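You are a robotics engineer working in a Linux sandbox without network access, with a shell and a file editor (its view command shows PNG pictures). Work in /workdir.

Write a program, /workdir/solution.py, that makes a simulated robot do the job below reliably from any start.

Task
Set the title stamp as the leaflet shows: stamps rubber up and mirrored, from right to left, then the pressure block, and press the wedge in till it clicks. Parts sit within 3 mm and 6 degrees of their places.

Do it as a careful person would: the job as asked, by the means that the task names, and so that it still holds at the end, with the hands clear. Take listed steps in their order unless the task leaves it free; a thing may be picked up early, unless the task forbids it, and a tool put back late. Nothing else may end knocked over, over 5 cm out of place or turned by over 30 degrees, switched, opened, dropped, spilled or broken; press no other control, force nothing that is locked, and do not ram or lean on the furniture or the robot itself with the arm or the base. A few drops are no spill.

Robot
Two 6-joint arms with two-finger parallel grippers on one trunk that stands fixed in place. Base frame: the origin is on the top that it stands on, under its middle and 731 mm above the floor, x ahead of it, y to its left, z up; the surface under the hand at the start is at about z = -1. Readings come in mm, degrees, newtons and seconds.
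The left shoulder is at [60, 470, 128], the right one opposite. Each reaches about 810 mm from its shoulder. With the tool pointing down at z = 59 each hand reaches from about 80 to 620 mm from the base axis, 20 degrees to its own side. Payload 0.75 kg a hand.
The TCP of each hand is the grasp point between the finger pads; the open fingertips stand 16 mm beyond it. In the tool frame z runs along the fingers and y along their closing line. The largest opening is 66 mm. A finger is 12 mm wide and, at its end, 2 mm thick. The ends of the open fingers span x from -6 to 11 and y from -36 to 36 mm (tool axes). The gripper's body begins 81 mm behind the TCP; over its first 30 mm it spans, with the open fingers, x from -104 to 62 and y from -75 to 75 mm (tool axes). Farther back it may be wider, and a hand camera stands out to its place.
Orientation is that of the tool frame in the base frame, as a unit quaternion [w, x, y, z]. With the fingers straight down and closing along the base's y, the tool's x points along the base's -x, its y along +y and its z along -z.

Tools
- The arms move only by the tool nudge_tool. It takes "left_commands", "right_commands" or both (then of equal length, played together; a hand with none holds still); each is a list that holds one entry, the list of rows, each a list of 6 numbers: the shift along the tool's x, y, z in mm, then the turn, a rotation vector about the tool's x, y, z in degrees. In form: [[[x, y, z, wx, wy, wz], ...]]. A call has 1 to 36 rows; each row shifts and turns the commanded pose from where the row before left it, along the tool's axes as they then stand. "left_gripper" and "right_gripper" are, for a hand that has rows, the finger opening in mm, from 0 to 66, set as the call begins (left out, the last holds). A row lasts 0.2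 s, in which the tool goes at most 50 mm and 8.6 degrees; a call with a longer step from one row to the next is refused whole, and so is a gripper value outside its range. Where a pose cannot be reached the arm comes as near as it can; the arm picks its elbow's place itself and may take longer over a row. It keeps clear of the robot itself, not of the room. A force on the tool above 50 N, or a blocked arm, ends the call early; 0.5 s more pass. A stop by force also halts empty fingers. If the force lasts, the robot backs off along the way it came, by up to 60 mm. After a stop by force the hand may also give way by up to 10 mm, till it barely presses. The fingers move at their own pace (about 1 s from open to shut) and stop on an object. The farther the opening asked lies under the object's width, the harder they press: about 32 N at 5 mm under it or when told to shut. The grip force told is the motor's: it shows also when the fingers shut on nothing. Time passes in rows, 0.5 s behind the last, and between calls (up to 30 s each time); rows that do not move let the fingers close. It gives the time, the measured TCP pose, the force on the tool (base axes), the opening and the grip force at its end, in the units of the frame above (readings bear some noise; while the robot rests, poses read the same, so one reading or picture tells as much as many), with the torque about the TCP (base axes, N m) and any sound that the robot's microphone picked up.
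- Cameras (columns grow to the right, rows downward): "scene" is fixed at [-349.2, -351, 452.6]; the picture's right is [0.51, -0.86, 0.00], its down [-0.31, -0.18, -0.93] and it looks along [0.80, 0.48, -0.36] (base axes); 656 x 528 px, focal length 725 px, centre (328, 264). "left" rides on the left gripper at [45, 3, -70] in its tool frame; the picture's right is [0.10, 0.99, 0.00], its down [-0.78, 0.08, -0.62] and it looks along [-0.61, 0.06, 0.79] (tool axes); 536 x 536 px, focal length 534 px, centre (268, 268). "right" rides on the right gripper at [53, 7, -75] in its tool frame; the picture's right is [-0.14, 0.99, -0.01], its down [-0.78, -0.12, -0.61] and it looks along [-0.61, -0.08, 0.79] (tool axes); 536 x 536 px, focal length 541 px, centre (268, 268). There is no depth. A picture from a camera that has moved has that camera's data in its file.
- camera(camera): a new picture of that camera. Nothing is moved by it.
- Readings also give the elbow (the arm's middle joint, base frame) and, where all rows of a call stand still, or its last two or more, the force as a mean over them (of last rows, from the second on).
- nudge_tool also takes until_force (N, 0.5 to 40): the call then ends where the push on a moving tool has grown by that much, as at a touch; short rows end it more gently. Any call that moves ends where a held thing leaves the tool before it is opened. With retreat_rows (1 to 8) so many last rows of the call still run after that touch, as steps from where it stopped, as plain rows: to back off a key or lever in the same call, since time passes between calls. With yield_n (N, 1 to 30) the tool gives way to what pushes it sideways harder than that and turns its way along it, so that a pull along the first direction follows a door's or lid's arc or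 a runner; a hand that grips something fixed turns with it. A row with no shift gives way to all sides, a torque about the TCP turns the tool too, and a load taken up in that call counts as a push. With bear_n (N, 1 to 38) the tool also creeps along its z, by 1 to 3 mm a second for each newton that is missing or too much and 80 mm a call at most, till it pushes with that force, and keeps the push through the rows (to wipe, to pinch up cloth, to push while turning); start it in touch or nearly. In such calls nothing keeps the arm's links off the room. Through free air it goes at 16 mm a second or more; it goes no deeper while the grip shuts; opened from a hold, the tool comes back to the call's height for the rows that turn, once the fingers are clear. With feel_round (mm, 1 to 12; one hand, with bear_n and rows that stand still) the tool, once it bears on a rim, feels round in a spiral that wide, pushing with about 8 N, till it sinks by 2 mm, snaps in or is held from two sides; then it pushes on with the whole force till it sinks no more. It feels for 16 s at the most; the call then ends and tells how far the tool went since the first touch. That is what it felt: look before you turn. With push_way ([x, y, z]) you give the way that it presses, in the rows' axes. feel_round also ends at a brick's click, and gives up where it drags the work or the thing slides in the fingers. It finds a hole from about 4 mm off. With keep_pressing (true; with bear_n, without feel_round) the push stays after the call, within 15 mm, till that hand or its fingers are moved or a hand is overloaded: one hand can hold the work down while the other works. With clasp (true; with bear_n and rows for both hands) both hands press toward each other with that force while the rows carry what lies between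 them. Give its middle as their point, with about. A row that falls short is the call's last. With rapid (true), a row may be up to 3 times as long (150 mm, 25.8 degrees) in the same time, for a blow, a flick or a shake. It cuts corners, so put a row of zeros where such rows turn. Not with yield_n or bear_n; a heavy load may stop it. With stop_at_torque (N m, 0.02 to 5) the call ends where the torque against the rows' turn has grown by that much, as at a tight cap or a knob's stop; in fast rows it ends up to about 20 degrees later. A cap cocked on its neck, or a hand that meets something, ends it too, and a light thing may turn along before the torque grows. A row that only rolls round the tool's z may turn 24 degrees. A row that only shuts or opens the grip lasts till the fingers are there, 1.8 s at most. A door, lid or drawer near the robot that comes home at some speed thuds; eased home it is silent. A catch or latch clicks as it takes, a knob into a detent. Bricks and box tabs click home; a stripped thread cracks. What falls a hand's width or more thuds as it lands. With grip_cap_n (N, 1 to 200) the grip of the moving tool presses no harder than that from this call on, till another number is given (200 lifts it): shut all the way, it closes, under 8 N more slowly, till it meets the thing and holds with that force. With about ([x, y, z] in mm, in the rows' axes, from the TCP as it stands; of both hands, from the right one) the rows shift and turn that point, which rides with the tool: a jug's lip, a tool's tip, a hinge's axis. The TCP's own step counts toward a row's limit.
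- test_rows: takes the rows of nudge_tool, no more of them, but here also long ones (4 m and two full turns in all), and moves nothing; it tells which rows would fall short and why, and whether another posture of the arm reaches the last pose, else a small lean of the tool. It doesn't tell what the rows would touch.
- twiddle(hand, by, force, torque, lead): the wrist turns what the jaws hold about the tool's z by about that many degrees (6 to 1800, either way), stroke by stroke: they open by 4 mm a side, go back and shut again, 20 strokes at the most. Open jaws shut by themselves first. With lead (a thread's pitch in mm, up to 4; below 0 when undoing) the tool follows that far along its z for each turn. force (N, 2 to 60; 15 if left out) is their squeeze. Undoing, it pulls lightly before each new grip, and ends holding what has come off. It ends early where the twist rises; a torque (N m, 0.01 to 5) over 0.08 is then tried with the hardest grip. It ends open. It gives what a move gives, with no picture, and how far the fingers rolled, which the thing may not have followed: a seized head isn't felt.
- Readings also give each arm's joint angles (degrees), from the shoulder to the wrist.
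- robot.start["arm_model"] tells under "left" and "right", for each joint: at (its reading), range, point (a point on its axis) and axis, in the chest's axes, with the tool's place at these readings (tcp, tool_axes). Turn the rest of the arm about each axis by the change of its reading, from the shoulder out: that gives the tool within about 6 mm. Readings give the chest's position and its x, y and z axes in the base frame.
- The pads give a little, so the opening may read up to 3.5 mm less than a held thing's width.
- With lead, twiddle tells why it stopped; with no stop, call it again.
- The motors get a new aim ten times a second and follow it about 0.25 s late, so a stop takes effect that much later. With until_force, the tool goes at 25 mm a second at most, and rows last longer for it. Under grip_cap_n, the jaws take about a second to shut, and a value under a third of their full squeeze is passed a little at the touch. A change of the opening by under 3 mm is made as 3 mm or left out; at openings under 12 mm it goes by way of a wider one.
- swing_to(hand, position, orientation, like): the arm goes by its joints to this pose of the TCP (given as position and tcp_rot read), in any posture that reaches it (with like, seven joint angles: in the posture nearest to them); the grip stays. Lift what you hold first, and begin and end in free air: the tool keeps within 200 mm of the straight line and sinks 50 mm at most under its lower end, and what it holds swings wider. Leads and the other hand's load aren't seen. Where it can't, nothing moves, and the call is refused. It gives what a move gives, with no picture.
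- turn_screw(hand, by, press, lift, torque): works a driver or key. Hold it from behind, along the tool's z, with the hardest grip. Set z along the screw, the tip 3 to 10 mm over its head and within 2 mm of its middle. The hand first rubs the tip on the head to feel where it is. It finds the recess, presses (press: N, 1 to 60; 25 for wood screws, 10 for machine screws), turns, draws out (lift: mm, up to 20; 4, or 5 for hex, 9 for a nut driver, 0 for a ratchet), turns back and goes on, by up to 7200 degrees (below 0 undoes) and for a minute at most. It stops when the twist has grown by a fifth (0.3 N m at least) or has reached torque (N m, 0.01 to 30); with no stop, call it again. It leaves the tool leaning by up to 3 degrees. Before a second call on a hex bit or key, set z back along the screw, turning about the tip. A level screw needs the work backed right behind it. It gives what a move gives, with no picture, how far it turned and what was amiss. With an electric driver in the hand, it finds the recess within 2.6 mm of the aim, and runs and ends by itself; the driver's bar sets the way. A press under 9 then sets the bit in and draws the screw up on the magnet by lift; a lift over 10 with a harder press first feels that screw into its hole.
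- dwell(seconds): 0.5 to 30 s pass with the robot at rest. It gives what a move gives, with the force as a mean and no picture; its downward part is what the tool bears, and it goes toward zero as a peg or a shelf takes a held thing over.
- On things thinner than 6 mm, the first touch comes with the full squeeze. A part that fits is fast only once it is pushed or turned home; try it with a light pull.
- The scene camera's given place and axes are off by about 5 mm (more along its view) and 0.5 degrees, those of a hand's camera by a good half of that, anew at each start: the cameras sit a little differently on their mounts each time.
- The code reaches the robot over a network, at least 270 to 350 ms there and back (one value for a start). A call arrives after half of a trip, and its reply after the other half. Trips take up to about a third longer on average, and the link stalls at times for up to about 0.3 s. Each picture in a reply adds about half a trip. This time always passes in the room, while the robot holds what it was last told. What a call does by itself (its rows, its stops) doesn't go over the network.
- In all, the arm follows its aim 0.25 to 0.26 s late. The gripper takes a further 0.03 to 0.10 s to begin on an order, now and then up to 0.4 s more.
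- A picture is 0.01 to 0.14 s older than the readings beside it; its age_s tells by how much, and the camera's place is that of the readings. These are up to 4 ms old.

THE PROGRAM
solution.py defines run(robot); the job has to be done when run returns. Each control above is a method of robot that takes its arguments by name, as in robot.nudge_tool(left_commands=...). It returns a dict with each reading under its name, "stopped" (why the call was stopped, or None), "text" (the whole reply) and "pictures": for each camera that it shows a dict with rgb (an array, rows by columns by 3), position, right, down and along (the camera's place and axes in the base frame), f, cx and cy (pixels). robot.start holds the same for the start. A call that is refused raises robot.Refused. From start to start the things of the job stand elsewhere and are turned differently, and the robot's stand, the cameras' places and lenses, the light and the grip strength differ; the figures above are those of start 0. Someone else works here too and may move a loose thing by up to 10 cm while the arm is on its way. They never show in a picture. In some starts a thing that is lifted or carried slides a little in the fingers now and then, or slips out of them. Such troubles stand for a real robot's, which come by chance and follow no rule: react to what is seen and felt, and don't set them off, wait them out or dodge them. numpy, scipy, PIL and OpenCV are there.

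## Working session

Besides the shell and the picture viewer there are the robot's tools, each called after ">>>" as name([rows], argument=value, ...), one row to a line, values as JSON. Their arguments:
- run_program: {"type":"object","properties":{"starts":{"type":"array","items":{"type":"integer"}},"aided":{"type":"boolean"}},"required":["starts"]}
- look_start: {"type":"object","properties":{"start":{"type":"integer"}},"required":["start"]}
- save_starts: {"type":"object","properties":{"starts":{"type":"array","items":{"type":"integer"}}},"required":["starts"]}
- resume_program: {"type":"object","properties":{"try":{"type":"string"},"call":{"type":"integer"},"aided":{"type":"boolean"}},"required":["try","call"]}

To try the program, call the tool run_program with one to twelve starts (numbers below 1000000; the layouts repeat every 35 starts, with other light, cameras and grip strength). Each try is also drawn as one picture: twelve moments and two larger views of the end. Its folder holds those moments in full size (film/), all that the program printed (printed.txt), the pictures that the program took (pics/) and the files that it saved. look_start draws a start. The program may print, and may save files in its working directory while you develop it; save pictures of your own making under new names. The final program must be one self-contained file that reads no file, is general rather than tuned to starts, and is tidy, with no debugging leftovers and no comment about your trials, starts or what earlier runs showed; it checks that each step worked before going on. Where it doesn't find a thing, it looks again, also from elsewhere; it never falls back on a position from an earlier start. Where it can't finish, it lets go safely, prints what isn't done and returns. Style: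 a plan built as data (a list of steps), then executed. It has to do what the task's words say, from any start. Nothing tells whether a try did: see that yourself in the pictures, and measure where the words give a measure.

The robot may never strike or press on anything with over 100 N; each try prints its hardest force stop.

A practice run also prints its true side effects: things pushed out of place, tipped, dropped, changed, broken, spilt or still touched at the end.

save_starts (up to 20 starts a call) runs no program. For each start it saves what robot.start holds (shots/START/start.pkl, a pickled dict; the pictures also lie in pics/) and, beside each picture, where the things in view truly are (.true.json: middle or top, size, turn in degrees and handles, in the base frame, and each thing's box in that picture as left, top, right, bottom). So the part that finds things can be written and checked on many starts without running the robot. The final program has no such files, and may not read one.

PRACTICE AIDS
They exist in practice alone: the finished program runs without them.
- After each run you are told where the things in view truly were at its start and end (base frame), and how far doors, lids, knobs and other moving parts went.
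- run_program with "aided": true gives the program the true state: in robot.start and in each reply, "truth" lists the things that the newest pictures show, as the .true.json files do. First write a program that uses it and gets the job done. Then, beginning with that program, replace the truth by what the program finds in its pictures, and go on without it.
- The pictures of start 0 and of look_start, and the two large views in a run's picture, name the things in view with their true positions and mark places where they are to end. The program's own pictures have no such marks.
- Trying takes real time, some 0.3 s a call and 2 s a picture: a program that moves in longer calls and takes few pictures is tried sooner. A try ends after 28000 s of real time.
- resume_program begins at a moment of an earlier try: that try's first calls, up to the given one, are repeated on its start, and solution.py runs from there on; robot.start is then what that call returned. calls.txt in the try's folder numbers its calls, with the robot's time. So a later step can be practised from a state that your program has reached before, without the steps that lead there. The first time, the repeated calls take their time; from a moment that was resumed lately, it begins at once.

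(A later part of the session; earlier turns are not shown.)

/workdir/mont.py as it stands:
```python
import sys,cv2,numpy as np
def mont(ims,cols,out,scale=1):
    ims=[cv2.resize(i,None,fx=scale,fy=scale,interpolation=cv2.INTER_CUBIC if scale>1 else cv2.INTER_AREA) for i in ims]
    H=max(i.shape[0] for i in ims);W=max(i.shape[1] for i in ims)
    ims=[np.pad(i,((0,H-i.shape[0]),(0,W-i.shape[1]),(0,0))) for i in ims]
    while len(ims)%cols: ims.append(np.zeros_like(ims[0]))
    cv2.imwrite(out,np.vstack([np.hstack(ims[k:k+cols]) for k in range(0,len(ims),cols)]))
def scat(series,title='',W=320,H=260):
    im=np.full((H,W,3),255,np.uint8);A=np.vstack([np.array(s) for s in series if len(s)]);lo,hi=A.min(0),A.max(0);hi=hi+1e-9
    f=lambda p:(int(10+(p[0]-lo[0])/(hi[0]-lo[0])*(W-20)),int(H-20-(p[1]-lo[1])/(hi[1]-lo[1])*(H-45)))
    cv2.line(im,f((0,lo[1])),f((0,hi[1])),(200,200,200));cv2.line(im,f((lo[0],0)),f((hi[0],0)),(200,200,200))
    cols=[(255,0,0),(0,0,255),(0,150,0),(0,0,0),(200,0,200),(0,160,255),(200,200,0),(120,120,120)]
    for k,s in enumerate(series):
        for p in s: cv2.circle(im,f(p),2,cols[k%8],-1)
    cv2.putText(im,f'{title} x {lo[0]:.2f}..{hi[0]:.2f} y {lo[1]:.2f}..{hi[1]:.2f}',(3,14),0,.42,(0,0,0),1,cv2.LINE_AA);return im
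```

```bash
cd /workdir; cat src/a_head.py src/b_const.py src/c_view.py
```

```text
import itertools
from dataclasses import dataclass
from functools import cached_property, lru_cache

import cv2
import numpy as np
from scipy.spatial.transform import Rotation

HANDS = ("left", "right")

# ------------------------------------------------------------------ rigid poses (4 x 4, mm, degrees)


def pose(rotation=None, position=(0, 0, 0)):
    out = np.eye(4)
    if rotation is not None:
        out[:3, :3] = rotation
    out[:3, 3] = position
    return out


def shift(x=0.0, y=0.0, z=0.0):
    return pose(None, (x, y, z))


def turn(x=0.0, y=0.0, z=0.0):
    """The pose that turns by this rotation vector."""
    return pose(cv2.Rodrigues(np.radians([float(x), float(y), float(z)]))[0])


def inverse(T):
    return pose(T[:3, :3].T, -T[:3, :3].T @ T[:3, 3])


def apply(T, points):
    return np.asarray(points, float) @ T[:3, :3].T + T[:3, 3]


def turn_of(T):
    return Rotation.from_matrix(T[:3, :3]).as_rotvec(degrees=True)


def norm(v):
    return float(np.linalg.norm(v))


def apart(A, B):
    """Distance and angle between two poses."""
    return norm(A[:3, 3] - B[:3, 3]), norm(turn_of(inverse(A) @ B))


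def blend(A, B, share):
    rotation = A @ turn(*share * turn_of(inverse(A) @ B))
    return pose(rotation[:3, :3], A[:3, 3] + share * (B[:3, 3] - A[:3, 3]))


def moved(T, step):
    """T shifted by step[:3] and turned about its own origin by step[3:], in the outer axes."""
    return pose((turn(*step[3:]) @ T)[:3, :3], T[:3, 3] + step[:3])


def step_between(A, B):
    return np.r_[B[:3, 3] - A[:3, 3], turn_of(B @ inverse(A))]

# ------------------------------------------------------------------ the things of the job
# The board's frame: origin on the board under the holder's middle, x along the holder to the right, z up.

GRID = 25.0
BOARD_MIDDLE = np.array([0.0, 30.0])
BOARD_HALF = np.array([390.0, 155.0])

TABLE_LEVEL = -18.0
HOLDER_HALF, HOLDER_TOP = np.array([119.5, 17.4]), 22.0
CHANNEL_HALF, CHANNEL_FLOOR = np.array([111.5, 9.35]), 10.0
FENCE_HALF = np.array([129.0, 27.0, 9.0])

# ------------------------------------------------------------------ pictures


def sample(image, pixels):
    """The image at these (column, row) places, interpolated."""
    flat = np.ascontiguousarray(pixels, np.float32).reshape(-1, 2)
    padded = np.pad(flat, ((0, 1024 - len(flat) % 1024), (0, 0))).reshape(-1, 1024, 2)
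    values = cv2.remap(image, padded, None, cv2.INTER_LINEAR, borderMode=cv2.BORDER_CONSTANT)
    return values.reshape(-1, *image.shape[2:])[:len(flat)].reshape(*pixels.shape[:-1], *image.shape[2:])


def blur(image, sigma):
    return cv2.GaussianBlur(image, (0, 0), sigma)


def grown(mask, size):
    return cv2.dilate(mask.astype(np.uint8), np.ones((size, size), np.uint8)) > 0


def camera_pose(picture):
    axes = np.array([picture["right"], picture["down"], picture["along"]]).T
    return pose(Rotation.from_matrix(axes).as_matrix(), picture["position"])


class View:
    """A picture with its camera's pose (eye) in the board's frame."""

    def __init__(self, picture, eye):
        self.rgb = picture["rgb"].astype(np.float32)
        self.light = self.rgb.mean(axis=2)
        self.focal = picture["f"]
        self.centre = np.array([picture["cx"], picture["cy"]]) - 0.5
        self.eye = eye
        self.clear = np.pad(np.ones(np.array(self.rgb.shape[:2]) - 6, np.float32), 3)
        self.grey = np.median(self.rgb.reshape(-1, 3), axis=0)
        self.on_grid = False

    def project(self, points):
        local = (np.asarray(points, float) - self.eye[:3, 3]) @ self.eye[:3, :3]
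        return self.centre + self.focal * local[..., :2] / np.maximum(local[..., 2:], 1.0)

    def rays(self, pixels):
        flat = (pixels - self.centre) / self.focal
        return np.concatenate([flat, np.ones_like(flat[..., :1])], axis=-1)

    def on_plane(self, pixels, height=0.0):
        return meet_plane(self.eye, self.rays(pixels), height)

    def all_pixels(self):
        return np.stack(np.meshgrid(np.arange(self.rgb.shape[1]), np.arange(self.rgb.shape[0])), axis=-1)

    def shows(self, points):
        return sample(self.clear, self.project(points)) > 0.99

    def covers(self, T, half):
        """Mask of the pixels that look at this box."""
        height, width = self.clear.shape
        far = apply(self.eye, 2000 * self.rays(self.all_pixels()[::2, ::2]))
        return cv2.resize(np.uint8(behind_box(self.eye[:3, 3], far, T, half)), (width, height)) > 0

    @cached_property
    def tints(self):
        return self.tint(blur(self.rgb, 1.2))

    def tint(self, colours):
        """Log colour against the board's grey: lightness, red - green, yellow - blue."""
        logs = np.log((colours + 4.0) / (self.grey + 4.0))
        return logs @ np.array([[1 / 3, 1, 0.5], [1 / 3, -1, 0.5], [1 / 3, 0, -1]], np.float32)


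def behind_box(eye, points, T, half):
    """Whether the box stands between the eye and each point."""
    start = apply(inverse(T), eye)
    way = apply(inverse(T), points) - start + 1e-9
    first, second = (-half - start) / way, (half - start) / way
    enter, leave = np.minimum(first, second).max(axis=-1), np.maximum(first, second).min(axis=-1)
    return (enter < leave) & (leave > 0) & (enter < 1)


def meet_plane(eye, rays, height=0.0):
    way = rays @ eye[:3, :3].T
    return eye[:2, 3] + way[..., :2] * (height - eye[2, 3]) / np.minimum(way[..., 2:], -1e-3)


# ------------------------------------------------------------------ the camera's pose, from the board's grid


def bare_board(view, margin):
    """Mask of the board's free surface; also sets the view's reference grey."""
    places = view.on_plane(view.all_pixels())
    inside = np.all(np.abs(places - BOARD_MIDDLE) < BOARD_HALF - margin, axis=-1) & (view.clear > 0)
    if inside.sum() < 3000:
        return None
    smooth = blur(view.rgb, 2.0)
    some = smooth[inside][::23]
    view.grey = np.median(some, axis=0)
    tints = view.tint(some)
    warmth = tints[:, 1] + tints[:, 2]
    view.grey = np.median(some[np.abs(warmth - np.percentile(warmth, 25)) < 0.06], axis=0)
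    tints = view.tint(smooth)
    return inside & (np.hypot(tints[..., 1], tints[..., 2]) < 0.09) & (np.abs(tints[..., 0]) < 0.6)


def grid_marks(view, margin):
    """Rays to the faint dark lines of the board: (rays, which board axis each one fixes, weight)."""
    bare = bare_board(view, margin)
    if bare is None:
        return None
    light = np.log(view.light + 5)
    ridge = blur(light, 3.0) - blur(light, 0.7)
    bare = ~grown(~bare, 7) & ~grown(np.abs(blur(ridge, 1.0)) > 0.045, 11)
    places = view.on_plane(view.all_pixels()[bare][::11])
    places = places[np.linalg.norm(places - view.eye[:2, 3], axis=1) < 1.9 * view.eye[2, 3] + 60]
    if len(places) < 200:
        return None
    cell = np.clip(np.median(np.hypot(np.linalg.norm(places - view.eye[:2, 3], axis=1), view.eye[2, 3]))
                   / view.focal, 0.3, 0.7)
    spans = [np.arange(low, high, cell) for low, high in zip(places.min(0) - 5, places.max(0) + 5)]
    pixels = view.project(np.stack(np.meshgrid(*spans, [0.0], indexing="ij"), axis=-1)[:, :, 0])
    valid = sample(bare.astype(np.float32), pixels)
    flat = sample(ridge * bare, pixels)
    rays, axes, weights = [], [], []
    length = 32
    for axis in (0, 1):
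        lines, seen, where = (np.swapaxes(a, 0, axis) for a in (flat, valid, pixels))
        lines = cv2.GaussianBlur(cv2.blur(np.ascontiguousarray(lines), (length, 1)), (1, 7), 0.9)
        seen = cv2.blur(np.ascontiguousarray(seen), (length, 7))
        lines, seen, where = (a[:, length // 2::length // 2] for a in (lines, seen, where))
        before, after = np.roll(lines, 1, 0), np.roll(lines, -1, 0)
        depth = lines - np.maximum(np.roll(lines, 4, 0), np.roll(lines, -4, 0))
        if (seen > 0.7).sum() < 100:
            return None
        noise = 1.5 * np.median(np.abs(lines[seen > 0.7])) + 1e-5
        peak = (seen > 0.7) & (lines > before) & (lines >= after) & (depth > 2.2 * noise) & (lines > 1.8 * noise)
        part = 0.5 * (after - before)[peak] / (2 * lines - before - after)[peak]
        spots = where[peak] + part[:, None] * (np.roll(where, -1, 0) - where)[peak]
        rays.append(view.rays(spots))
        axes.append(np.full(len(spots), axis))
        weights.append(np.minimum(depth[peak] / noise - 1.7, 3.0) / 3.0)
    return np.vstack(rays), np.concatenate(axes), np.concatenate(weights)


def settle_on_grid(eye, prior, spread, marks, widths):
    """Least squares of the marks against the nearest grid lines: (pose, support, covariance)."""
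    rays, axes, weights = marks
    rows = np.arange(len(axes))
    for width in widths:
        places = meet_plane(eye, rays)
        miss = (places - BOARD_MIDDLE + GRID / 2)[rows, axes] % GRID - GRID / 2
        reach = np.c_[places, np.zeros(len(rows))] - eye[:3, 3]
        slope = np.eye(3)[axes]
        slope[:, 2] = -reach[rows, axes] / reach[:, 2]
        jacobian = np.c_[slope, np.radians(np.cross(reach, slope))]
        trust = weights * np.exp(-0.5 * (miss / width) ** 2)
        weighted = jacobian.T * trust / width ** 2
        normal = weighted @ jacobian + np.diag(spread ** -2.0)
        eye = moved(eye, np.linalg.solve(normal, step_between(eye, prior) / spread ** 2 - weighted @ miss))
    chance = 2.5 * widths[-1] / GRID
    support = [(trust - chance * weights)[axes == axis].sum() for axis in (0, 1)]
    return eye, np.array(support), np.linalg.inv(normal)


def fit_grid(view, millimetres, degrees, yaw=None, margin=6):
    """Corrects view.eye, good to about so much, by the grid. Gives the covariance, or None without a grid."""
    marks = grid_marks(view, margin)
    if marks is None or min(np.bincount(marks[1], minlength=2)) < 8:
        return None
    rays, axes, weights = marks
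    prior, yaw = view.eye, yaw or degrees

    def steps(limit, step):
        return np.arange(-round(limit / step), round(limit / step) + 1) * step

    guesses = []
    lifts = steps(millimetres, 0.03 * prior[2, 3] if prior[2, 3] < 200 else 6.0)
    for angles in itertools.product(steps(degrees, 2.0), steps(degrees, 2.0), steps(yaw, 2.0)):
        offsets = (meet_plane(moved(prior, np.r_[0, 0, 0, angles]), rays) - prior[:2, 3])[np.arange(len(axes)), axes]
        places = np.outer(1 + lifts / prior[2, 3], offsets) + (prior[:2, 3] - BOARD_MIDDLE)[axes]
        waves = np.exp(2j * np.pi * places / GRID) @ (weights[:, None] * np.eye(2)[axes])
        for lift, wave in zip(lifts, waves):
            guesses.append((np.abs(wave).sum(), np.r_[-np.angle(wave) * GRID / (2 * np.pi), lift, angles]))
    guesses.sort(key=lambda guess: -guess[0])
    spread = np.array([millimetres] * 3 + [degrees, degrees, yaw], float)
    fits = [settle_on_grid(moved(prior, step), prior, spread, marks, (3, 2, 2, 1.4, 1.4, 1, 0.7, 0.7, 0.5, 0.5))
            for step in [np.zeros(6)] + [guess[1] for guess in guesses[:14]]]
    eye, support, covariance = max(
        fits, key=lambda fit: fit[1].sum() - np.sum((step_between(prior, fit[0]) / spread) ** 2))
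    view.support = (support, support.sum() / weights.sum())
    if support.min() < 4 or support.sum() < max(14, 0.3 * weights.sum()):
        return None
    view.eye, view.on_grid = eye, True
    return covariance
```

```bash
cd /workdir; cat src/d_edges.py src/e_parts.py
```

```text
# ------------------------------------------------------------------ fitting a thing's edges to pictures

# An edge's weight by which of its two faces the camera sees: neither, the first, the second, both.
CREASE, RIM, FIRST_FACE = (0, 1, 1, 0.3), (0, 1, 1, 0), (0, 1, 0, 1)
UP = np.array([0.0, 0.0, 1.0])
ALONG_EDGE = np.linspace(0.1, 0.9, 7)[:, None]


class Wire:
    """Short straight edges, each with the normals of the two faces that meet there."""

    def __init__(self, edges, piece=10.0):
        rows = []
        for start, end, first, second, weights in edges:
            stops = np.linspace(start, end, int(np.ceil(norm(np.subtract(end, start)) / piece)) + 1)
            rows += [((a, b), (first, second), np.multiply(weights, norm(b - a))) for a, b in zip(stops, stops[1:])]
        self.ends, self.normals, self.weights = (np.array(column, float) for column in zip(*rows))

    def probes(self, view, poses, along=ALONG_EDGE, hidden=None):
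        """For each pose and edge: pixels along it, its normal in the picture, its weight, and if it is in sight."""
        local = self.ends[:, :1] + along * (self.ends[:, 1:] - self.ends[:, :1])
        points = local @ poses[:, None, :3, :3].swapaxes(-1, -2) + poses[:, None, None, :3, 3]
        eyes = np.einsum("pi,pij->pj", view.eye[:3, 3] - poses[:, :3, 3], poses[:, :3, :3])
        facing = np.einsum("pei,efi->pef", eyes[:, None] - self.ends[:, 0], self.normals) > 0
        weights = self.weights[np.arange(len(local)), facing @ [1, 2]]
        pixels = view.project(points)
        across = (pixels[:, :, -1] - pixels[:, :, 0])[..., ::-1] * [1, -1]
        across /= np.linalg.norm(across, axis=-1, keepdims=True) + 1e-9
        seen = sample(view.clear, pixels) > 0.99
        if hidden is not None:
            seen &= ~hidden(view.eye[:3, 3], points)
        return pixels, across, weights, seen


def rectangle(half_x, half_y, z):
    return np.array([[half_x, -half_y, z], [half_x, half_y, z], [-half_x, half_y, z], [-half_x, -half_y, z]], float)


SIDES = np.array([[1.0, 0, 0], [0, 1, 0], [-1, 0, 0], [0, -1, 0]])


def ring_edges(corners, cap, weights):
    return [(corners[i], corners[(i + 1) % 4], SIDES[i], cap, weights) for i in range(4)]


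def post_edges(lower, upper):
    faces = [np.cross(lower[(i + 1) % 4] - lower[i], upper[i] - lower[i]) for i in range(4)]
    return [(lower[i], upper[i], faces[i - 1], faces[i], CREASE) for i in range(4)]


def solid_edges(*levels):
    """Edges of a solid given by its rectangular sections from the foot up."""
    edges = ring_edges(levels[0], -UP, CREASE) + ring_edges(levels[-1], UP, CREASE)
    return edges + [edge for pair in zip(levels, levels[1:]) for edge in post_edges(*pair)]


def contrast_image(view, sigma):
    """The picture as lightness and two stressed colour differences, so that shadows count for less."""
    mix = np.array([[1 / 3, 1.3, 0.65], [1 / 3, -1.3, 0.65], [1 / 3, 0, -1.3]], np.float32)
    return blur((view.rgb / view.grey.astype(np.float32)) @ mix, sigma)


def edge_scores(view, wire, poses, width, hidden=None):
    """How well the wire at each pose lies on edges of the picture (0 to 1), and the share of it in sight."""
    image = contrast_image(view, 0.6 * width)
    scores, shares = [], []
    for some in np.array_split(poses, len(poses) // 1500 + 1):
        pixels, across, weights, seen = wire.probes(view, some, ALONG_EDGE[::3 if len(poses) > 99 else 1], hidden)
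        reach = width * across[:, :, None]
        step = (sample(image, pixels + reach) - sample(image, pixels - reach)) * seen[..., None]
        step = np.linalg.norm(step.sum(axis=2), axis=-1) / np.maximum(seen.sum(axis=2), 1)
        shown, whole = weights * seen.mean(axis=2), weights.sum(axis=1)
        scores.append((shown * step / (step + 0.15)).sum(axis=1) / (0.75 * shown.sum(axis=1) + 0.25 * whole))
        shares.append(shown.sum(axis=1) / whole)
    return np.concatenate(scores), np.concatenate(shares)


def edge_offsets(view, image, wire, T, reach, hidden):
    """Where the picture's edges lie beside the wire's: (edge middles, normals, offsets in pixels, weights)."""
    pixels, across, weights, seen = (a[0] for a in wire.probes(view, T[None], hidden=hidden))
    offsets = np.arange(-np.ceil(reach) - 1.5, np.ceil(reach) + 2, 0.5)
    profile = sample(image, pixels[:, :, None] + offsets[:, None] * across[:, None, None])
    profile = (profile * seen[..., None, None]).sum(axis=1) / np.maximum(seen.sum(axis=1), 1)[:, None, None]
    slope, offsets = np.linalg.norm(profile[:, 4:] - profile[:, :-4], axis=-1), offsets[3:-3]
    before, here, after = slope[:, :-2], slope[:, 1:-1], slope[:, 2:]
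    peaks = here * ((here > before) & (here >= after))
    best = np.arange(len(here)), np.argmax(np.sqrt(peaks) * np.exp(-(offsets / reach) ** 2), axis=1)
    found = offsets[best[1]] + 0.25 * (after - before)[best] / np.maximum((2 * here - before - after)[best], 1e-4)
    strength = peaks[best] ** 2 / (peaks[best] ** 2 + 0.06 ** 2)
    return across, np.where(strength > 0, found, 0.0), weights * seen.mean(axis=1) ** 2, strength


FLAT = np.eye(6)[[0, 1, 5]] * [[5], [5], [10]]


def fit_wire(views, wire, T, freedom=FLAT, reaches=(2.0, 1.4, 1.0, 0.7, 0.7), hidden=None):
    """Moves pose T along the rows of freedom (each a likely step) onto the edges: (pose, share that fits)."""
    images = [contrast_image(view, 0.7) for view in views]
    middles = wire.ends.mean(axis=1)
    start, amounts, share = T, np.zeros(len(freedom)), 0.0
    for reach in reaches:
        normal, pull = np.eye(len(freedom)), -amounts
        fitting = shown = 0.0
        for view, image in zip(views, images):
            pixels = max(reach * view.focal / norm(T[:3, 3] - view.eye[:3, 3]), 1.8)
            across, offsets, weights, strength = edge_offsets(view, image, wire, T, pixels, hidden)
            here = view.project(apply(T, middles))
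            jacobian = np.array([((view.project(apply(moved(T, 0.01 * way), middles)) - here) * across).sum(axis=1)
                                 for way in freedom]) / 0.01
            trust = weights * strength / (1 + (offsets / (0.5 * pixels)) ** 4)
            normal += (jacobian * trust / 8) @ jacobian.T
            pull = pull + jacobian @ (trust * offsets / 8)
            fitting, shown = fitting + trust.sum(), shown + weights.sum()
        amounts = amounts + np.linalg.solve(normal, pull)
        T, share = moved(start, amounts @ freedom), fitting / max(shown, 1.0)
    return T, share

# ------------------------------------------------------------------ what the parts look like

STROKE = 2.4
OVAL = [(4.3 * np.cos(a), 5.5 * np.sin(a)) for a in np.linspace(0, 2 * np.pi, 25)]
HALF_HEART = [(0, 3.4), (1.5, 5.3), (3.5, 6), (5.5, 5.2), (6.7, 2.8), (5.8, 0), (0, -6.3)]
LETTERS = {
    "M": [[(-5, -5.5), (-5, 5.5), (0, -2), (5, 5.5), (5, -5.5)]],
    "O": [OVAL],
    "N": [[(-4, 5.5), (-4, -5.5), (4, 5.5), (4, -5.5)]],
    "T": [[(-4.6, 5.5), (4.6, 5.5)], [(0, 5.5), (0, -5.5)]],
    "H": [[(-4, 5.5), (-4, -5.5)], [(4, 5.5), (4, -5.5)], [(-4, 0), (4, 0)]],
    "F": [[(-4, 5.5), (3.5, 5.5), (3.5, -5.5)], [(3.5, 0), (-2.5, 0)]],
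    "E": [[(-4, 5.5), (3.5, 5.5), (3.5, -5.5), (-4, -5.5)], [(3.5, 0), (-2.5, 0)]],
    "A": [[(-4.5, -5.5), (0, 5.5), (4.5, -5.5)], [(-2.8, -1.7), (2.8, -1.7)]],
    "Y": [[(-4.5, 5.5), (0, 0), (4.5, 5.5)], [(0, 0), (0, -5.5)]],
}
SIGNS = {
    "heart": HALF_HEART + [(-x, y) for x, y in HALF_HEART[::-1]],
    "star": [((3.1 if i % 2 else 7.2) * np.sin(i * np.pi / 5), (3.1 if i % 2 else 7.2) * np.cos(i * np.pi / 5))
             for i in range(10)],
}
# Hue (degrees, from red towards yellow) and usual saturation of each part's body against the grey board.
COLOURS = {"M": (23, 0.65), "O": (51, 0.6), "N": (71, 0.55), "T": (149, 0.29), "H": (199, 0.4), "F": (-125, 0.35),
           "E": (-50, 0.26), "A": (45, 0.17), "Y": (0, 0), "heart": (14, 0.32), "star": (0, 0),
           "block": (58, 0.32), "wedge": (73, 0.7)}

GLYPHS = list(LETTERS) + list(SIGNS)
GLYPH_HEIGHT = 14.1


@lru_cache(None)
def glyph_bitmap(name):
    """The mirrored sign as it looks on the rubber: 20 x 20 mm at 10 pixels a mm, rows along +y."""
    bitmap = np.zeros((201, 201), np.uint8)
    lines = [np.round(np.multiply(line, 10) + 100).astype(np.int32) for line in LETTERS.get(name) or [SIGNS[name]]]
    if name in LETTERS:
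        return cv2.polylines(bitmap, lines, False, 1, int(10 * STROKE))
    return cv2.fillPoly(bitmap, lines, 1)


def glyph_edges(name):
    edges = []
    for contour in cv2.findContours(glyph_bitmap(name), cv2.RETR_LIST, cv2.CHAIN_APPROX_NONE)[0]:
        corners = [np.r_[(p[0] - 100) / 10, GLYPH_HEIGHT] for p in cv2.approxPolyDP(contour, 1.2, True)]
        edges += [(a, b, UP, UP, (0, 0, 0, 0.7)) for a, b in zip(corners, np.roll(corners, 1, 0)) if norm(a - b) > 1.2]
    return edges


FACE_SPOTS = np.array([(x, y) for x in np.arange(-7.5, 8, 0.5) for y in np.arange(-7.5, 8, 0.5) if np.hypot(x, y) < 8])


def standardised(values):
    values = values - values.mean(axis=-1, keepdims=True)
    return values / (np.linalg.norm(values, axis=-1, keepdims=True) + 1e-6)


@lru_cache(None)
def glyph_templates(step):
    """Lightness at FACE_SPOTS of every glyph, turned in steps of so many degrees: [glyph, turn, spot]."""
    spots = np.array([FACE_SPOTS @ turn(z=angle)[:2, :2] for angle in range(0, 360, step)]) * 10 + 100
    return standardised(np.array([sample(blur(1 - np.float32(glyph_bitmap(g)), 5), spots) for g in GLYPHS]))


def box_corners(half):
    return np.array(list(itertools.product((-1, 1), repeat=3))) * half


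class Kind:
    """One sort of part. Its frame: origin in its middle, axes those of the holder when it is set."""

    def __init__(self, name):
        self.name, self.is_stamp = name, name in GLYPHS
        flat, on_edge, over = turn(y=90), turn(x=90), turn(x=180)
        if self.is_stamp:
            self.half, self.grip_height = np.array([9, 9, 14.5]), 3.5
            foot, top, pad = rectangle(8.8, 8.8, -14.5), rectangle(8.8, 8.8, 12), rectangle(8.5, 8.5, 13.5)
            edges = (ring_edges(foot, -UP, CREASE) + post_edges(foot, top) + ring_edges(top, UP, FIRST_FACE)
                     + ring_edges(pad, UP, RIM))
            self.outlines = [(flat, 360), (over, 90), (np.eye(4), 90)]
        elif name == "block":
            self.half, self.grip_height = np.array([7.0, 9, 13]), 4.5
            edges = solid_edges(rectangle(6.8, 8.8, -12.8), rectangle(6.8, 8.8, 12.8))
            self.outlines = [(np.eye(4), 180), (flat, 180), (on_edge, 180)]
        else:
            self.half, self.grip_height = np.array([5.0, 9, 16]), 6.0
            edges = solid_edges(rectangle(3, 8.85, -15.8), rectangle(4.8, 8.85, -6.8), rectangle(4.8, 8.85, 15.8))
            self.outlines = [(flat, 360), (on_edge, 360), (np.eye(4), 180), (over, 180)]
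        self.rough_wire = Wire(edges, piece=30)
        self.body_wire = Wire(edges)
        self.wire = Wire(edges + glyph_edges(name)) if self.is_stamp else self.body_wire
        self.twins = [np.eye(4)] + [turn(z=180)] * (name in ("O", "N", "H", "block", "wedge"))
        faces = [n for n in np.vstack([np.eye(3), -np.eye(3)]) if not (self.is_stamp and n[2] > 0)]
        self.paint_normals = np.repeat(faces, 4, axis=0)
        self.paint_spots = self.half * [n + 0.62 * (a * np.roll(n, 1) + b * np.roll(n, 2))
                                        for n in faces for a in (-1, 1) for b in (-1, 1)]

    def resting(self, stance, x, y, yaw, level):
        """Its pose on a level surface."""
        return shift(x, y, level + np.abs(stance[2, :3]) @ self.half) @ turn(z=yaw) @ stance

    def likeness(self, tints):
        """How much each colour looks like its body's, 0 to 1."""
        hue, saturation = COLOURS[self.name]
        found = np.hypot(tints[..., 1], tints[..., 2])
        if not saturation:
            return np.exp(-(found / 0.08) ** 2)
        off = (np.degrees(np.arctan2(tints[..., 2], tints[..., 1])) - hue + 180) % 360 - 180
        ratio = np.log((found + 0.01) / saturation)
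        return np.exp(-(off / (16 if 0 < hue < 90 else 28)) ** 4 - (ratio / 0.8) ** 4)


KINDS = {name: Kind(name) for name in COLOURS}


@dataclass(eq=False)
class Part:
    kind: Kind
    pose: np.ndarray
    score: float = 1.0

    @property
    def place(self):
        return self.pose[:3, 3]

    @property
    def box(self):
        return self.pose, self.kind.half

    @property
    def corners(self):
        return apply(self.pose, box_corners(self.kind.half))

    @property
    def upright(self):
        return self.pose[2, 2] > 0.8


def holder_wire():
    mark = rectangle(5.1, 2.6, HOLDER_TOP) + [-106.4, -14.2, 0]
    return Wire(ring_edges(rectangle(*HOLDER_HALF, HOLDER_TOP), UP, (0, 1, 1, 0.7))
                + ring_edges(rectangle(*CHANNEL_HALF + 1.5, HOLDER_TOP), UP, (0, 0, 0.4, 0))
                + ring_edges(rectangle(*CHANNEL_HALF, HOLDER_TOP - 1.5), UP, (0, 0, 0.2, 0.4))
                + ring_edges(mark, UP, (0, 3, 3, 3)), piece=20)


HOLDER_WIRE = holder_wire()
```

```bash
cd /workdir; cat src/f_find.py src/g_arm.py; cat dev.py t14.py
```

```text
# ------------------------------------------------------------------ finding parts in a picture


def level_at(place):
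    """Height of the surface under this place: the board's or the table's."""
    return 0.0 if np.all(np.abs(place[:2] - BOARD_MIDDLE) < BOARD_HALF + 2) else TABLE_LEVEL


def plane_cells(view, height, near=None):
    """Millimetre cells of a level plane, over what the view shows of the work area or round a near place."""
    places = view.on_plane(view.all_pixels()[::8, ::8], height).reshape(-1, 2)
    reach = 1.7 * (view.eye[2, 3] - height) + 60
    low = np.max([places.min(0), view.eye[:2, 3] - reach, BOARD_MIDDLE - BOARD_HALF - 130], axis=0)
    high = np.min([places.max(0), view.eye[:2, 3] + reach, BOARD_MIDDLE + BOARD_HALF + [130, 45]], axis=0)
    if near is not None:
        low, high = np.maximum(low, near[:2] - 45), np.minimum(high, near[:2] + 45)
    spans = [np.arange(a, max(b, a + 2)) for a, b in zip(low, high)]
    return np.stack(np.meshgrid(*spans, [height], indexing="ij"), axis=-1)[:, :, 0]


def peaks_of(cells, strength, least, most):
    peaks = (strength > least) & (strength >= cv2.dilate(strength, np.ones((15, 15))))
    return cells[peaks][np.argsort(-strength[peaks])[:most]]


def paint_scores(view, kind, poses):
    """How well the colours on the faces in sight suit this kind, for each pose."""
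    likeness = np.float32(kind.likeness(view.tints))
    points = kind.paint_spots @ poses[:, :3, :3].swapaxes(-1, -2) + poses[:, None, :3, 3]
    sight = view.eye[:3, 3] - points
    facing = (kind.paint_normals @ poses[:, :3, :3].swapaxes(-1, -2) * sight).sum(-1) / np.linalg.norm(sight, axis=-1)
    pixels = view.project(points)
    weights = np.maximum(facing - 0.15, 0) * sample(view.clear, pixels)
    return ((weights * sample(likeness, pixels)).sum(axis=1) + 0.1) / (weights.sum(axis=1) + 0.2)


def read_face(view, T):
    """Match of the rubber face at pose T with every glyph in each quarter turn: [glyph, turn]."""
    pixels = view.project(apply(T, np.c_[FACE_SPOTS, np.full(len(FACE_SPOTS), GLYPH_HEIGHT)]))
    seen = sample(view.clear, pixels) > 0.99
    eye = apply(inverse(T), view.eye[:3, 3])
    if seen.mean() < 0.8 or eye[2] - GLYPH_HEIGHT < 0.2 * norm(eye):
        return np.zeros((len(GLYPHS), 4))
    return standardised(glyph_templates(90)[..., seen]) @ standardised(sample(view.light, pixels)[seen])


def standing_stamps(view, level, near=None):
    """Stamps that stand rubber up on this level, found and named by their dark glyphs."""
    cells = plane_cells(view, level + 14.5 + GLYPH_HEIGHT, near)
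    light = sample(view.light, view.project(cells))
    ink = 1 - (light + 1) / (cv2.morphologyEx(light, cv2.MORPH_CLOSE, np.ones((13, 13))) + 1)
    ink = blur(np.maximum(ink - 0.15, 0) * view.shows(cells), 4.0)
    nudges = np.array([(x, y, 0) for x in np.arange(-4.5, 5, 0.75) for y in np.arange(-4.5, 5, 0.75)])
    found = []
    for seed in peaks_of(cells, ink, 0.04, 40):
        patches = sample(view.light, view.project((seed + nudges)[:, None] + np.pad(FACE_SPOTS, ((0, 0), (0, 1)))))
        match = glyph_templates(10) @ standardised(patches).T
        glyph, angle, nudge = np.unravel_index(match.argmax(), match.shape)
        if match.max() < 0.6:
            continue
        kind = KINDS[GLYPHS[glyph]]
        T, share = fit_wire([view], kind.wire, kind.resting(np.eye(4), *(seed + nudges[nudge])[:2], 10 * angle, level))
        match = read_face(view, T)
        paint = paint_scores(view, kind, T[None])[0]
        if match[glyph, 0] >= max(0.72, match.max()) and share > 0.55 and paint > 0.2:
            found.append(Part(kind, T, 1 + match[glyph, 0]))
    return found


def odd_patches(view, level, known, near=None):
    """Places that differ from the bare surface and that no known box explains, each with its colours."""
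    tints = view.tints
    board = view.covers(shift(*BOARD_MIDDLE, level / 2), np.r_[BOARD_HALF, 0.1 - level / 2])
    free = (view.clear > 0) & (board if level == 0 else ~grown(board, 5))
    for T, half in known:
        free &= ~view.covers(T, half + 1.5)
    if free.sum() < 500:
        return []
    ground = np.median(tints[free], axis=0)
    colour = np.hypot(tints[..., 1] - ground[1], tints[..., 2] - ground[2]) / 0.15
    detail = np.abs(tints[..., 0] - blur(tints[..., 0], 6.0)) / 0.1
    odd = np.maximum(np.clip(colour - 0.4, 0, 1) * free, np.clip(detail - 0.5, 0, 1) * ~grown(~free, 17))
    cells = plane_cells(view, level + 10, near)
    patches = []
    for seed in peaks_of(cells, blur(sample(np.float32(odd), view.project(cells)), 7.0), 0.15, 6):
        spots = view.project(seed + np.pad(FACE_SPOTS[::3], ((0, 0), (0, 1))))
        patches.append((seed, sample(tints, spots)))
    return patches


def outline_score(views, kind, T):
    """How well a part at this pose explains the views, by edges and colour, and the share of it in sight."""
    scores = [(*edge_scores(view, kind.body_wire, T[None], 1.5), paint_scores(view, kind, T[None])) for view in views]
    edges, share, paint = np.mean(scores, axis=0)[:, 0]
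    return edges * (0.4 + 0.6 * paint), share


def best_outline(view, kind, seed, level):
    """The resting pose of this kind near the seed that suits the picture best."""
    nudges = np.array([shift(x, y) for x in np.arange(-8, 9, 2.0) for y in np.arange(-8, 9, 2.0)])
    width = max(2.0, 1.5 * view.focal / norm(seed - view.eye[:3, 3]))
    fits = []
    for stance, span in kind.outlines:
        poses = np.array([kind.resting(stance, *seed[:2], yaw, level) for yaw in range(0, span, 10)])
        poses = (nudges[:, None] @ poses).reshape(-1, 4, 4)
        paint = paint_scores(view, kind, poses)
        poses, paint = poses[paint >= np.median(paint)], paint[paint >= np.median(paint)]
        rough = poses[np.argmax(edge_scores(view, kind.rough_wire, poses, width)[0] * (0.4 + 0.6 * paint))]
        for way in (0, 180)[:1 + (span == 360)]:
            T = fit_wire([view], kind.body_wire, moved(rough, np.r_[0, 0, 0, 0, 0, way]))[0]
            score, share = outline_score([view], kind, T)
            fits.append(Part(kind, T, score * (share > 0.7)))
    return max(fits, key=lambda part: part.score)


def find_parts(view, fixed, names, level=0.0, near=None):
    """All standing stamps in the view, and the parts with these names however they lie."""
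    found = standing_stamps(view, level, near)
    for seed, tints in odd_patches(view, level, fixed + [part.box for part in found], near) if names else []:
        if any(norm(part.place[:2] - seed[:2]) < 16 for part in found):
            continue
        fits = [best_outline(view, KINDS[name], seed, level) for name in names
                if KINDS[name].likeness(tints).mean() > 0.25]
        best = max(fits, key=lambda part: part.score, default=None)
        if best and best.score > LEAST_OUTLINE_SCORE and not (best.kind.is_stamp and best.upright):
            found.append(best)
    return [part for part in found if level > 0 or level_at(part.place) == level]


LEAST_OUTLINE_SCORE = 0.25

# ------------------------------------------------------------------ an arm and its errors

JOINT_LOW = np.array([-150, -60, 30, -150, 14, -168.0])
JOINT_HIGH = np.array([150, 66, 160, 150, 120, 168.0])
ELBOW_OUTWARD = 90.0
DEAD_BAND = np.array([0.25, 0.8, 0.6, 0.4, 0.4, 0.4])
# Likely errors: the base's pose against the board, the zeros of joints 2 to 6, the camera's pose on the hand.
ERROR_SPREAD = np.array([15, 15, 8, 0.4, 0.4, 4] + [0.6, 0.6, 2.5, 2, 3] + [2.7] * 3 + [0.25] * 3, float)


def read_tool(reply, hand):
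    w, x, y, z = reply[hand + "_tcp_rot"]
    return pose(Rotation.from_quat([x, y, z, w]).as_matrix(), reply[hand + "_position"])


def about_axis(axis, degrees):
    """Rotation matrices about y (1) or z (2), for any number of angles."""
    cos, sin = np.cos(np.radians(degrees)), np.sin(np.radians(degrees))
    out = np.zeros(np.shape(degrees) + (3, 3))
    i, j = (axis + 1) % 3, (axis + 2) % 3
    out[..., axis, axis], out[..., i, i], out[..., j, j], out[..., i, j], out[..., j, i] = 1, cos, cos, -sin, sin
    return out


class Arm:
    """Kinematics of one arm, with a Kalman filter on how it differs from its readings."""

    def __init__(self, name, start):
        model = start["arm_model"][name]
        shoulder, elbow, wrist = (np.array(model["point"][i]) for i in (1, 3, 5))
        self.shoulder = shoulder + start["chest position"]
        self.upper, self.fore, self.tool = norm(elbow - shoulder), norm(wrist - elbow), norm(model["tcp"] - wrist)
        self.crank = np.degrees(np.arccos((elbow - shoulder)[2] / self.upper)) - model["at"][1]
        self.given_mount = inverse(read_tool(start, name)) @ camera_pose(start["pictures"][name])
        self.rough_base = np.eye(4)
        self.errors = np.zeros(len(ERROR_SPREAD))
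        self.covariance = np.diag(ERROR_SPREAD ** 2)

    def elbow(self, q):
        upper = about_axis(2, q[..., 0]) @ about_axis(1, q[..., 1] + self.crank)
        return self.shoulder + self.upper * upper[..., 2]

    def forward(self, q):
        """The tool's pose as the robot reads it at these joint angles."""
        fore = about_axis(2, q[..., 0]) @ about_axis(1, q[..., 1] + q[..., 2])
        out = np.zeros(q.shape[:-1] + (4, 4))
        out[..., :3, :3] = fore @ about_axis(2, q[..., 3]) @ about_axis(1, q[..., 4]) @ about_axis(2, q[..., 5])
        out[..., :3, 3] = self.elbow(q) + self.fore * fore[..., 2] + self.tool * out[..., :3, 2]
        out[..., 3, 3] = 1
        return out

    def backward(self, T):
        """The joint angles for a pose as the robot reads it; beyond its reach the elbow comes out straight."""
        wrist = T[..., :3, 3] - self.tool * T[..., :3, 2] - self.shoulder
        span = np.linalg.norm(wrist, axis=-1)
        bend = np.arccos(np.clip((span ** 2 - self.upper ** 2 - self.fore ** 2) / (2 * self.upper * self.fore), -1, 1))
        rise = np.arctan2(self.fore * np.sin(bend), self.upper + self.fore * np.cos(bend))
        q1 = np.degrees(np.arctan2(wrist[..., 1], wrist[..., 0]))
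        q2 = np.degrees(np.arccos(wrist[..., 2] / span) - rise) - self.crank
        q3 = np.degrees(bend) + self.crank
        R = (about_axis(2, q1) @ about_axis(1, q2 + q3)).swapaxes(-1, -2) @ T[..., :3, :3]
        hand = np.degrees([np.arctan2(R[..., 1, 2], R[..., 0, 2]), np.arccos(np.clip(R[..., 2, 2], -1, 1)),
                           np.arctan2(R[..., 2, 1], -R[..., 2, 0])])
        return np.stack([q1, q2, q3, *hand], axis=-1)

    def leeway(self, q):
        """Degrees left to the nearest limit; below zero the posture is not to be taken."""
        outward = (self.elbow(q)[..., 1] - self.shoulder[1]) * np.sign(self.shoulder[1])
        return np.minimum(np.minimum(q - JOINT_LOW, JOINT_HIGH - q).min(axis=-1), (ELBOW_OUTWARD - outward) / 5)

    def base(self, errors=None):
        return moved(self.rough_base, (self.errors if errors is None else errors)[:6])

    def mount(self, errors=None):
        return moved(self.given_mount, (self.errors if errors is None else errors)[11:])

    def true_tool(self, q, errors=None):
        """Where the tool truly is, in the board's frame."""
        errors = self.errors if errors is None else errors
        return self.base(errors) @ self.forward(q + np.r_[0, errors[6:11]])

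    def joints_for(self, T):
        return self.backward(inverse(self.base()) @ T) - np.r_[0, self.errors[6:11]]

    def expect_eye(self, q):
        """The camera's expected pose, and how it changes with each error."""
        eye = self.true_tool(q) @ self.mount()
        others = self.errors + 0.01 * np.eye(len(self.errors))
        return eye, np.array([step_between(eye, self.true_tool(q, e) @ self.mount(e)) for e in others]).T / 0.01

    def learn(self, jacobian, surprise, noise):
        gain = self.covariance @ jacobian.T @ np.linalg.inv(jacobian @ self.covariance @ jacobian.T + noise)
        self.errors = self.errors + gain @ surprise
        self.covariance = self.covariance - gain @ jacobian @ self.covariance
        self.covariance = (self.covariance + self.covariance.T) / 2

import glob,pickle,time
exec(''.join(open(f).read() for f in sorted(glob.glob('/workdir/src/[a-y]_*.py'))))
import k0
from mont import *
np.set_printoptions(precision=2,suppress=True,linewidth=190)
DATA=[f'runs/006_start{s}' for s in(2,11,15,34)]+[f'runs/005_start{s}' for s in(1,3,10,15,22,33)]
def things(r):
    T=r['truth'];return T['things'] if isinstance(T,dict) else T
def board_of(L):
    H=[t for t in things(L[0]['r']) if t['name']=='stamp holder'][0]
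    return shift(*H['centre'][:2],H['foot_top_z'][0])@turn(z=H['yaw'])
def dark_mask(v):
    g=blur(v.rgb.max(2),1.5);m=(g<.5*np.median(v.rgb[:150].max(2))).astype(np.uint8)
    n,l=cv2.connectedComponents(cv2.morphologyEx(m,cv2.MORPH_OPEN,np.ones((9,9))))
    keep=set(l[200:,0])|set(l[200:,-1]);keep.discard(0)
    v.clear*=~grown(np.isin(l,list(keep)),13)
def param_fit(groups,make,p0,sd,reaches=(1.5,1,.7,.5,.5,.4,.4),hidden=None):
    "groups: list of [views,T]; shared shape params"
    p=np.array(p0,float);n=len(p)
    for reach in reaches:
        N=np.diag(1/np.array(sd,float)**2*np.ones(n));b=N@(p0-p);w=make(p);ws=[make(p+1e-4*np.eye(n)[i]) for i in range(n)]
        for g in groups:
            g[1]=T=fit_wire(g[0],w,g[1],reaches=(reach,),hidden=hidden)[0];NN=np.eye(n+3)*1e-6;bb=np.zeros(n+3)
            for v in g[0]:
                px=max(1.5,reach*v.focal/min(170,norm(T[:3,3]-v.eye[:3,3])));ac,off,wt,st=edge_offsets(v,contrast_image(v,.6),w,T,px,hidden)
                h=v.project(apply(T,w.ends.mean(1)))
                J=np.array([((v.project(apply(T,x.ends.mean(1)))-h)*ac).sum(1)/1e-4 for x in ws]+[((v.project(apply(moved(T,1e-3*f),w.ends.mean(1)))-h)*ac).sum(1)/1e-3 for f in FLAT])
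                t=wt*st/(1+(off/(.5*px))**4)/8;NN+=(J*t)@J.T;bb+=J@(t*off)
            K=NN[:n,n:]@np.linalg.inv(NN[n:,n:]);N+=NN[:n,:n]-K@NN[n:,:n];b+=bb[:n]-K@bb[n:]
        p=p+np.linalg.solve(N,b)
    return p,np.sqrt(np.diag(np.linalg.inv(N)))
def draw(v,wire,T,size=300,mm=50,c=None,hidden=None,text=''):
    c=T[:3,3] if c is None else np.array(c,float);px=v.project(c);k=norm(c-v.eye[:3,3])/v.focal*size/mm;M=np.array([[-k,0,size/2+k*px[0]],[0,-k,size/2+k*px[1]]])
    im=cv2.warpAffine(np.clip((v.rgb*140/v.grey)[:,:,::-1]*(.7+.3*v.clear[...,None]),0,255).astype(np.uint8),M,(size,size),flags=cv2.INTER_CUBIC)
    if wire is not None:
      P,_,w,seen=wire.probes(v,T[None],hidden=hidden)
      for p in P[0][(w[0]>0)[:,None]&seen[0]]: cv2.circle(im,tuple(((M@[*p,1])*16).astype(int)),12,(0,255,0),-1,cv2.LINE_AA,4)
    for j,t in enumerate(text.split('\n')): cv2.putText(im,t,(3,12+13*j),0,.4,(255,255,255),3);cv2.putText(im,t,(3,12+13*j),0,.4,(0,0,0))
    return im
def data_views(run):
    out=pickle.load(open('eyes.pkl','rb'));L=pickle.load(open(run+'/log.pkl','rb'));B=board_of(L)
    for r in out[run]:
        if r['tag']=='fric' or r['tag']=='finger' and L[r['i']]['r'][r['h']+'_finger_gap']<60: continue
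        e=L[r['i']];v=View(e['p'],r['eye']);dark_mask(v);bare_board(v,6);v.info=r;v.B=B;v.things=things(e);v.e=e
        yield v
from dev import *
import sys
FIX=[(shift(z=11),np.r_[HOLDER_HALF,11]),(np.eye(4),FENCE_HALF)]
ims=[];stat={};t0=time.time();n=0
for run in DATA[:4]+DATA[6:9]:
    for v in list(data_views(run))[::1]:
        if v.info['tag']=='holder':continue
        F=find_parts(v,FIX,[k for k in KINDS if k not in 'AY']);n+=1;used=set()
        for t in v.things:
            if 'size' not in t or max(t['size'])>40: continue
            T=inverse(v.B)@shift(*t['centre'])@turn(z=t['yaw']);c=T[:3,3]
            m=[f for f in F if norm(f.place-c)<6];used|=set(m);k=t['name'].split()[-1];d=norm(c-v.eye[:3,3])
            vis=v.shows(c+box_corners([10,10,14])).all() and norm(c[:2]-v.eye[:2,3])<1.2*v.eye[2,3]
            key=(k,'near' if d<220 else 'far')
            if not m:
                if vis: stat.setdefault(key+('miss',),[]).append(0);ims.append(draw(v,None,T,200,60,text=f"miss {run[5:]} {v.info['i']}"))
                continue
            f=m[0];ok=f.kind.name==k if k in('block','wedge') else f.kind.is_stamp
            ok=ok and (min(apart(T@w,f.pose)[1] for w in f.kind.twins)<5 if not t['tilt'] else abs(f.pose[2,0])>.9 and f.pose[:3,2]@T[:3,0]<-.99)
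            stat.setdefault(key+('ok' if ok else 'wrong',),[]).append(f.score)
            if not ok: ims.append(draw(v,f.kind.wire,f.pose,200,60,text=f"wrong {run[5:]} {v.info['i']}\n{f.kind.name} {f.score:.2f} d{d:.0f}"))
        for f in set(F)-used: stat.setdefault(('false',),[]).append(f.score);ims.append(draw(v,f.kind.wire,f.pose,200,60,text=f"false {run[5:]} {v.info['i']}\n{f.kind.name} {f.score:.2f}"))
print(n,(time.time()-t0)/n)
for k in sorted(stat):print(k,len(stat[k]),np.percentile(stat[k],[0,10,50,100]))
mont(ims[::len(ims)//36+1],9,'view/a.png')
```

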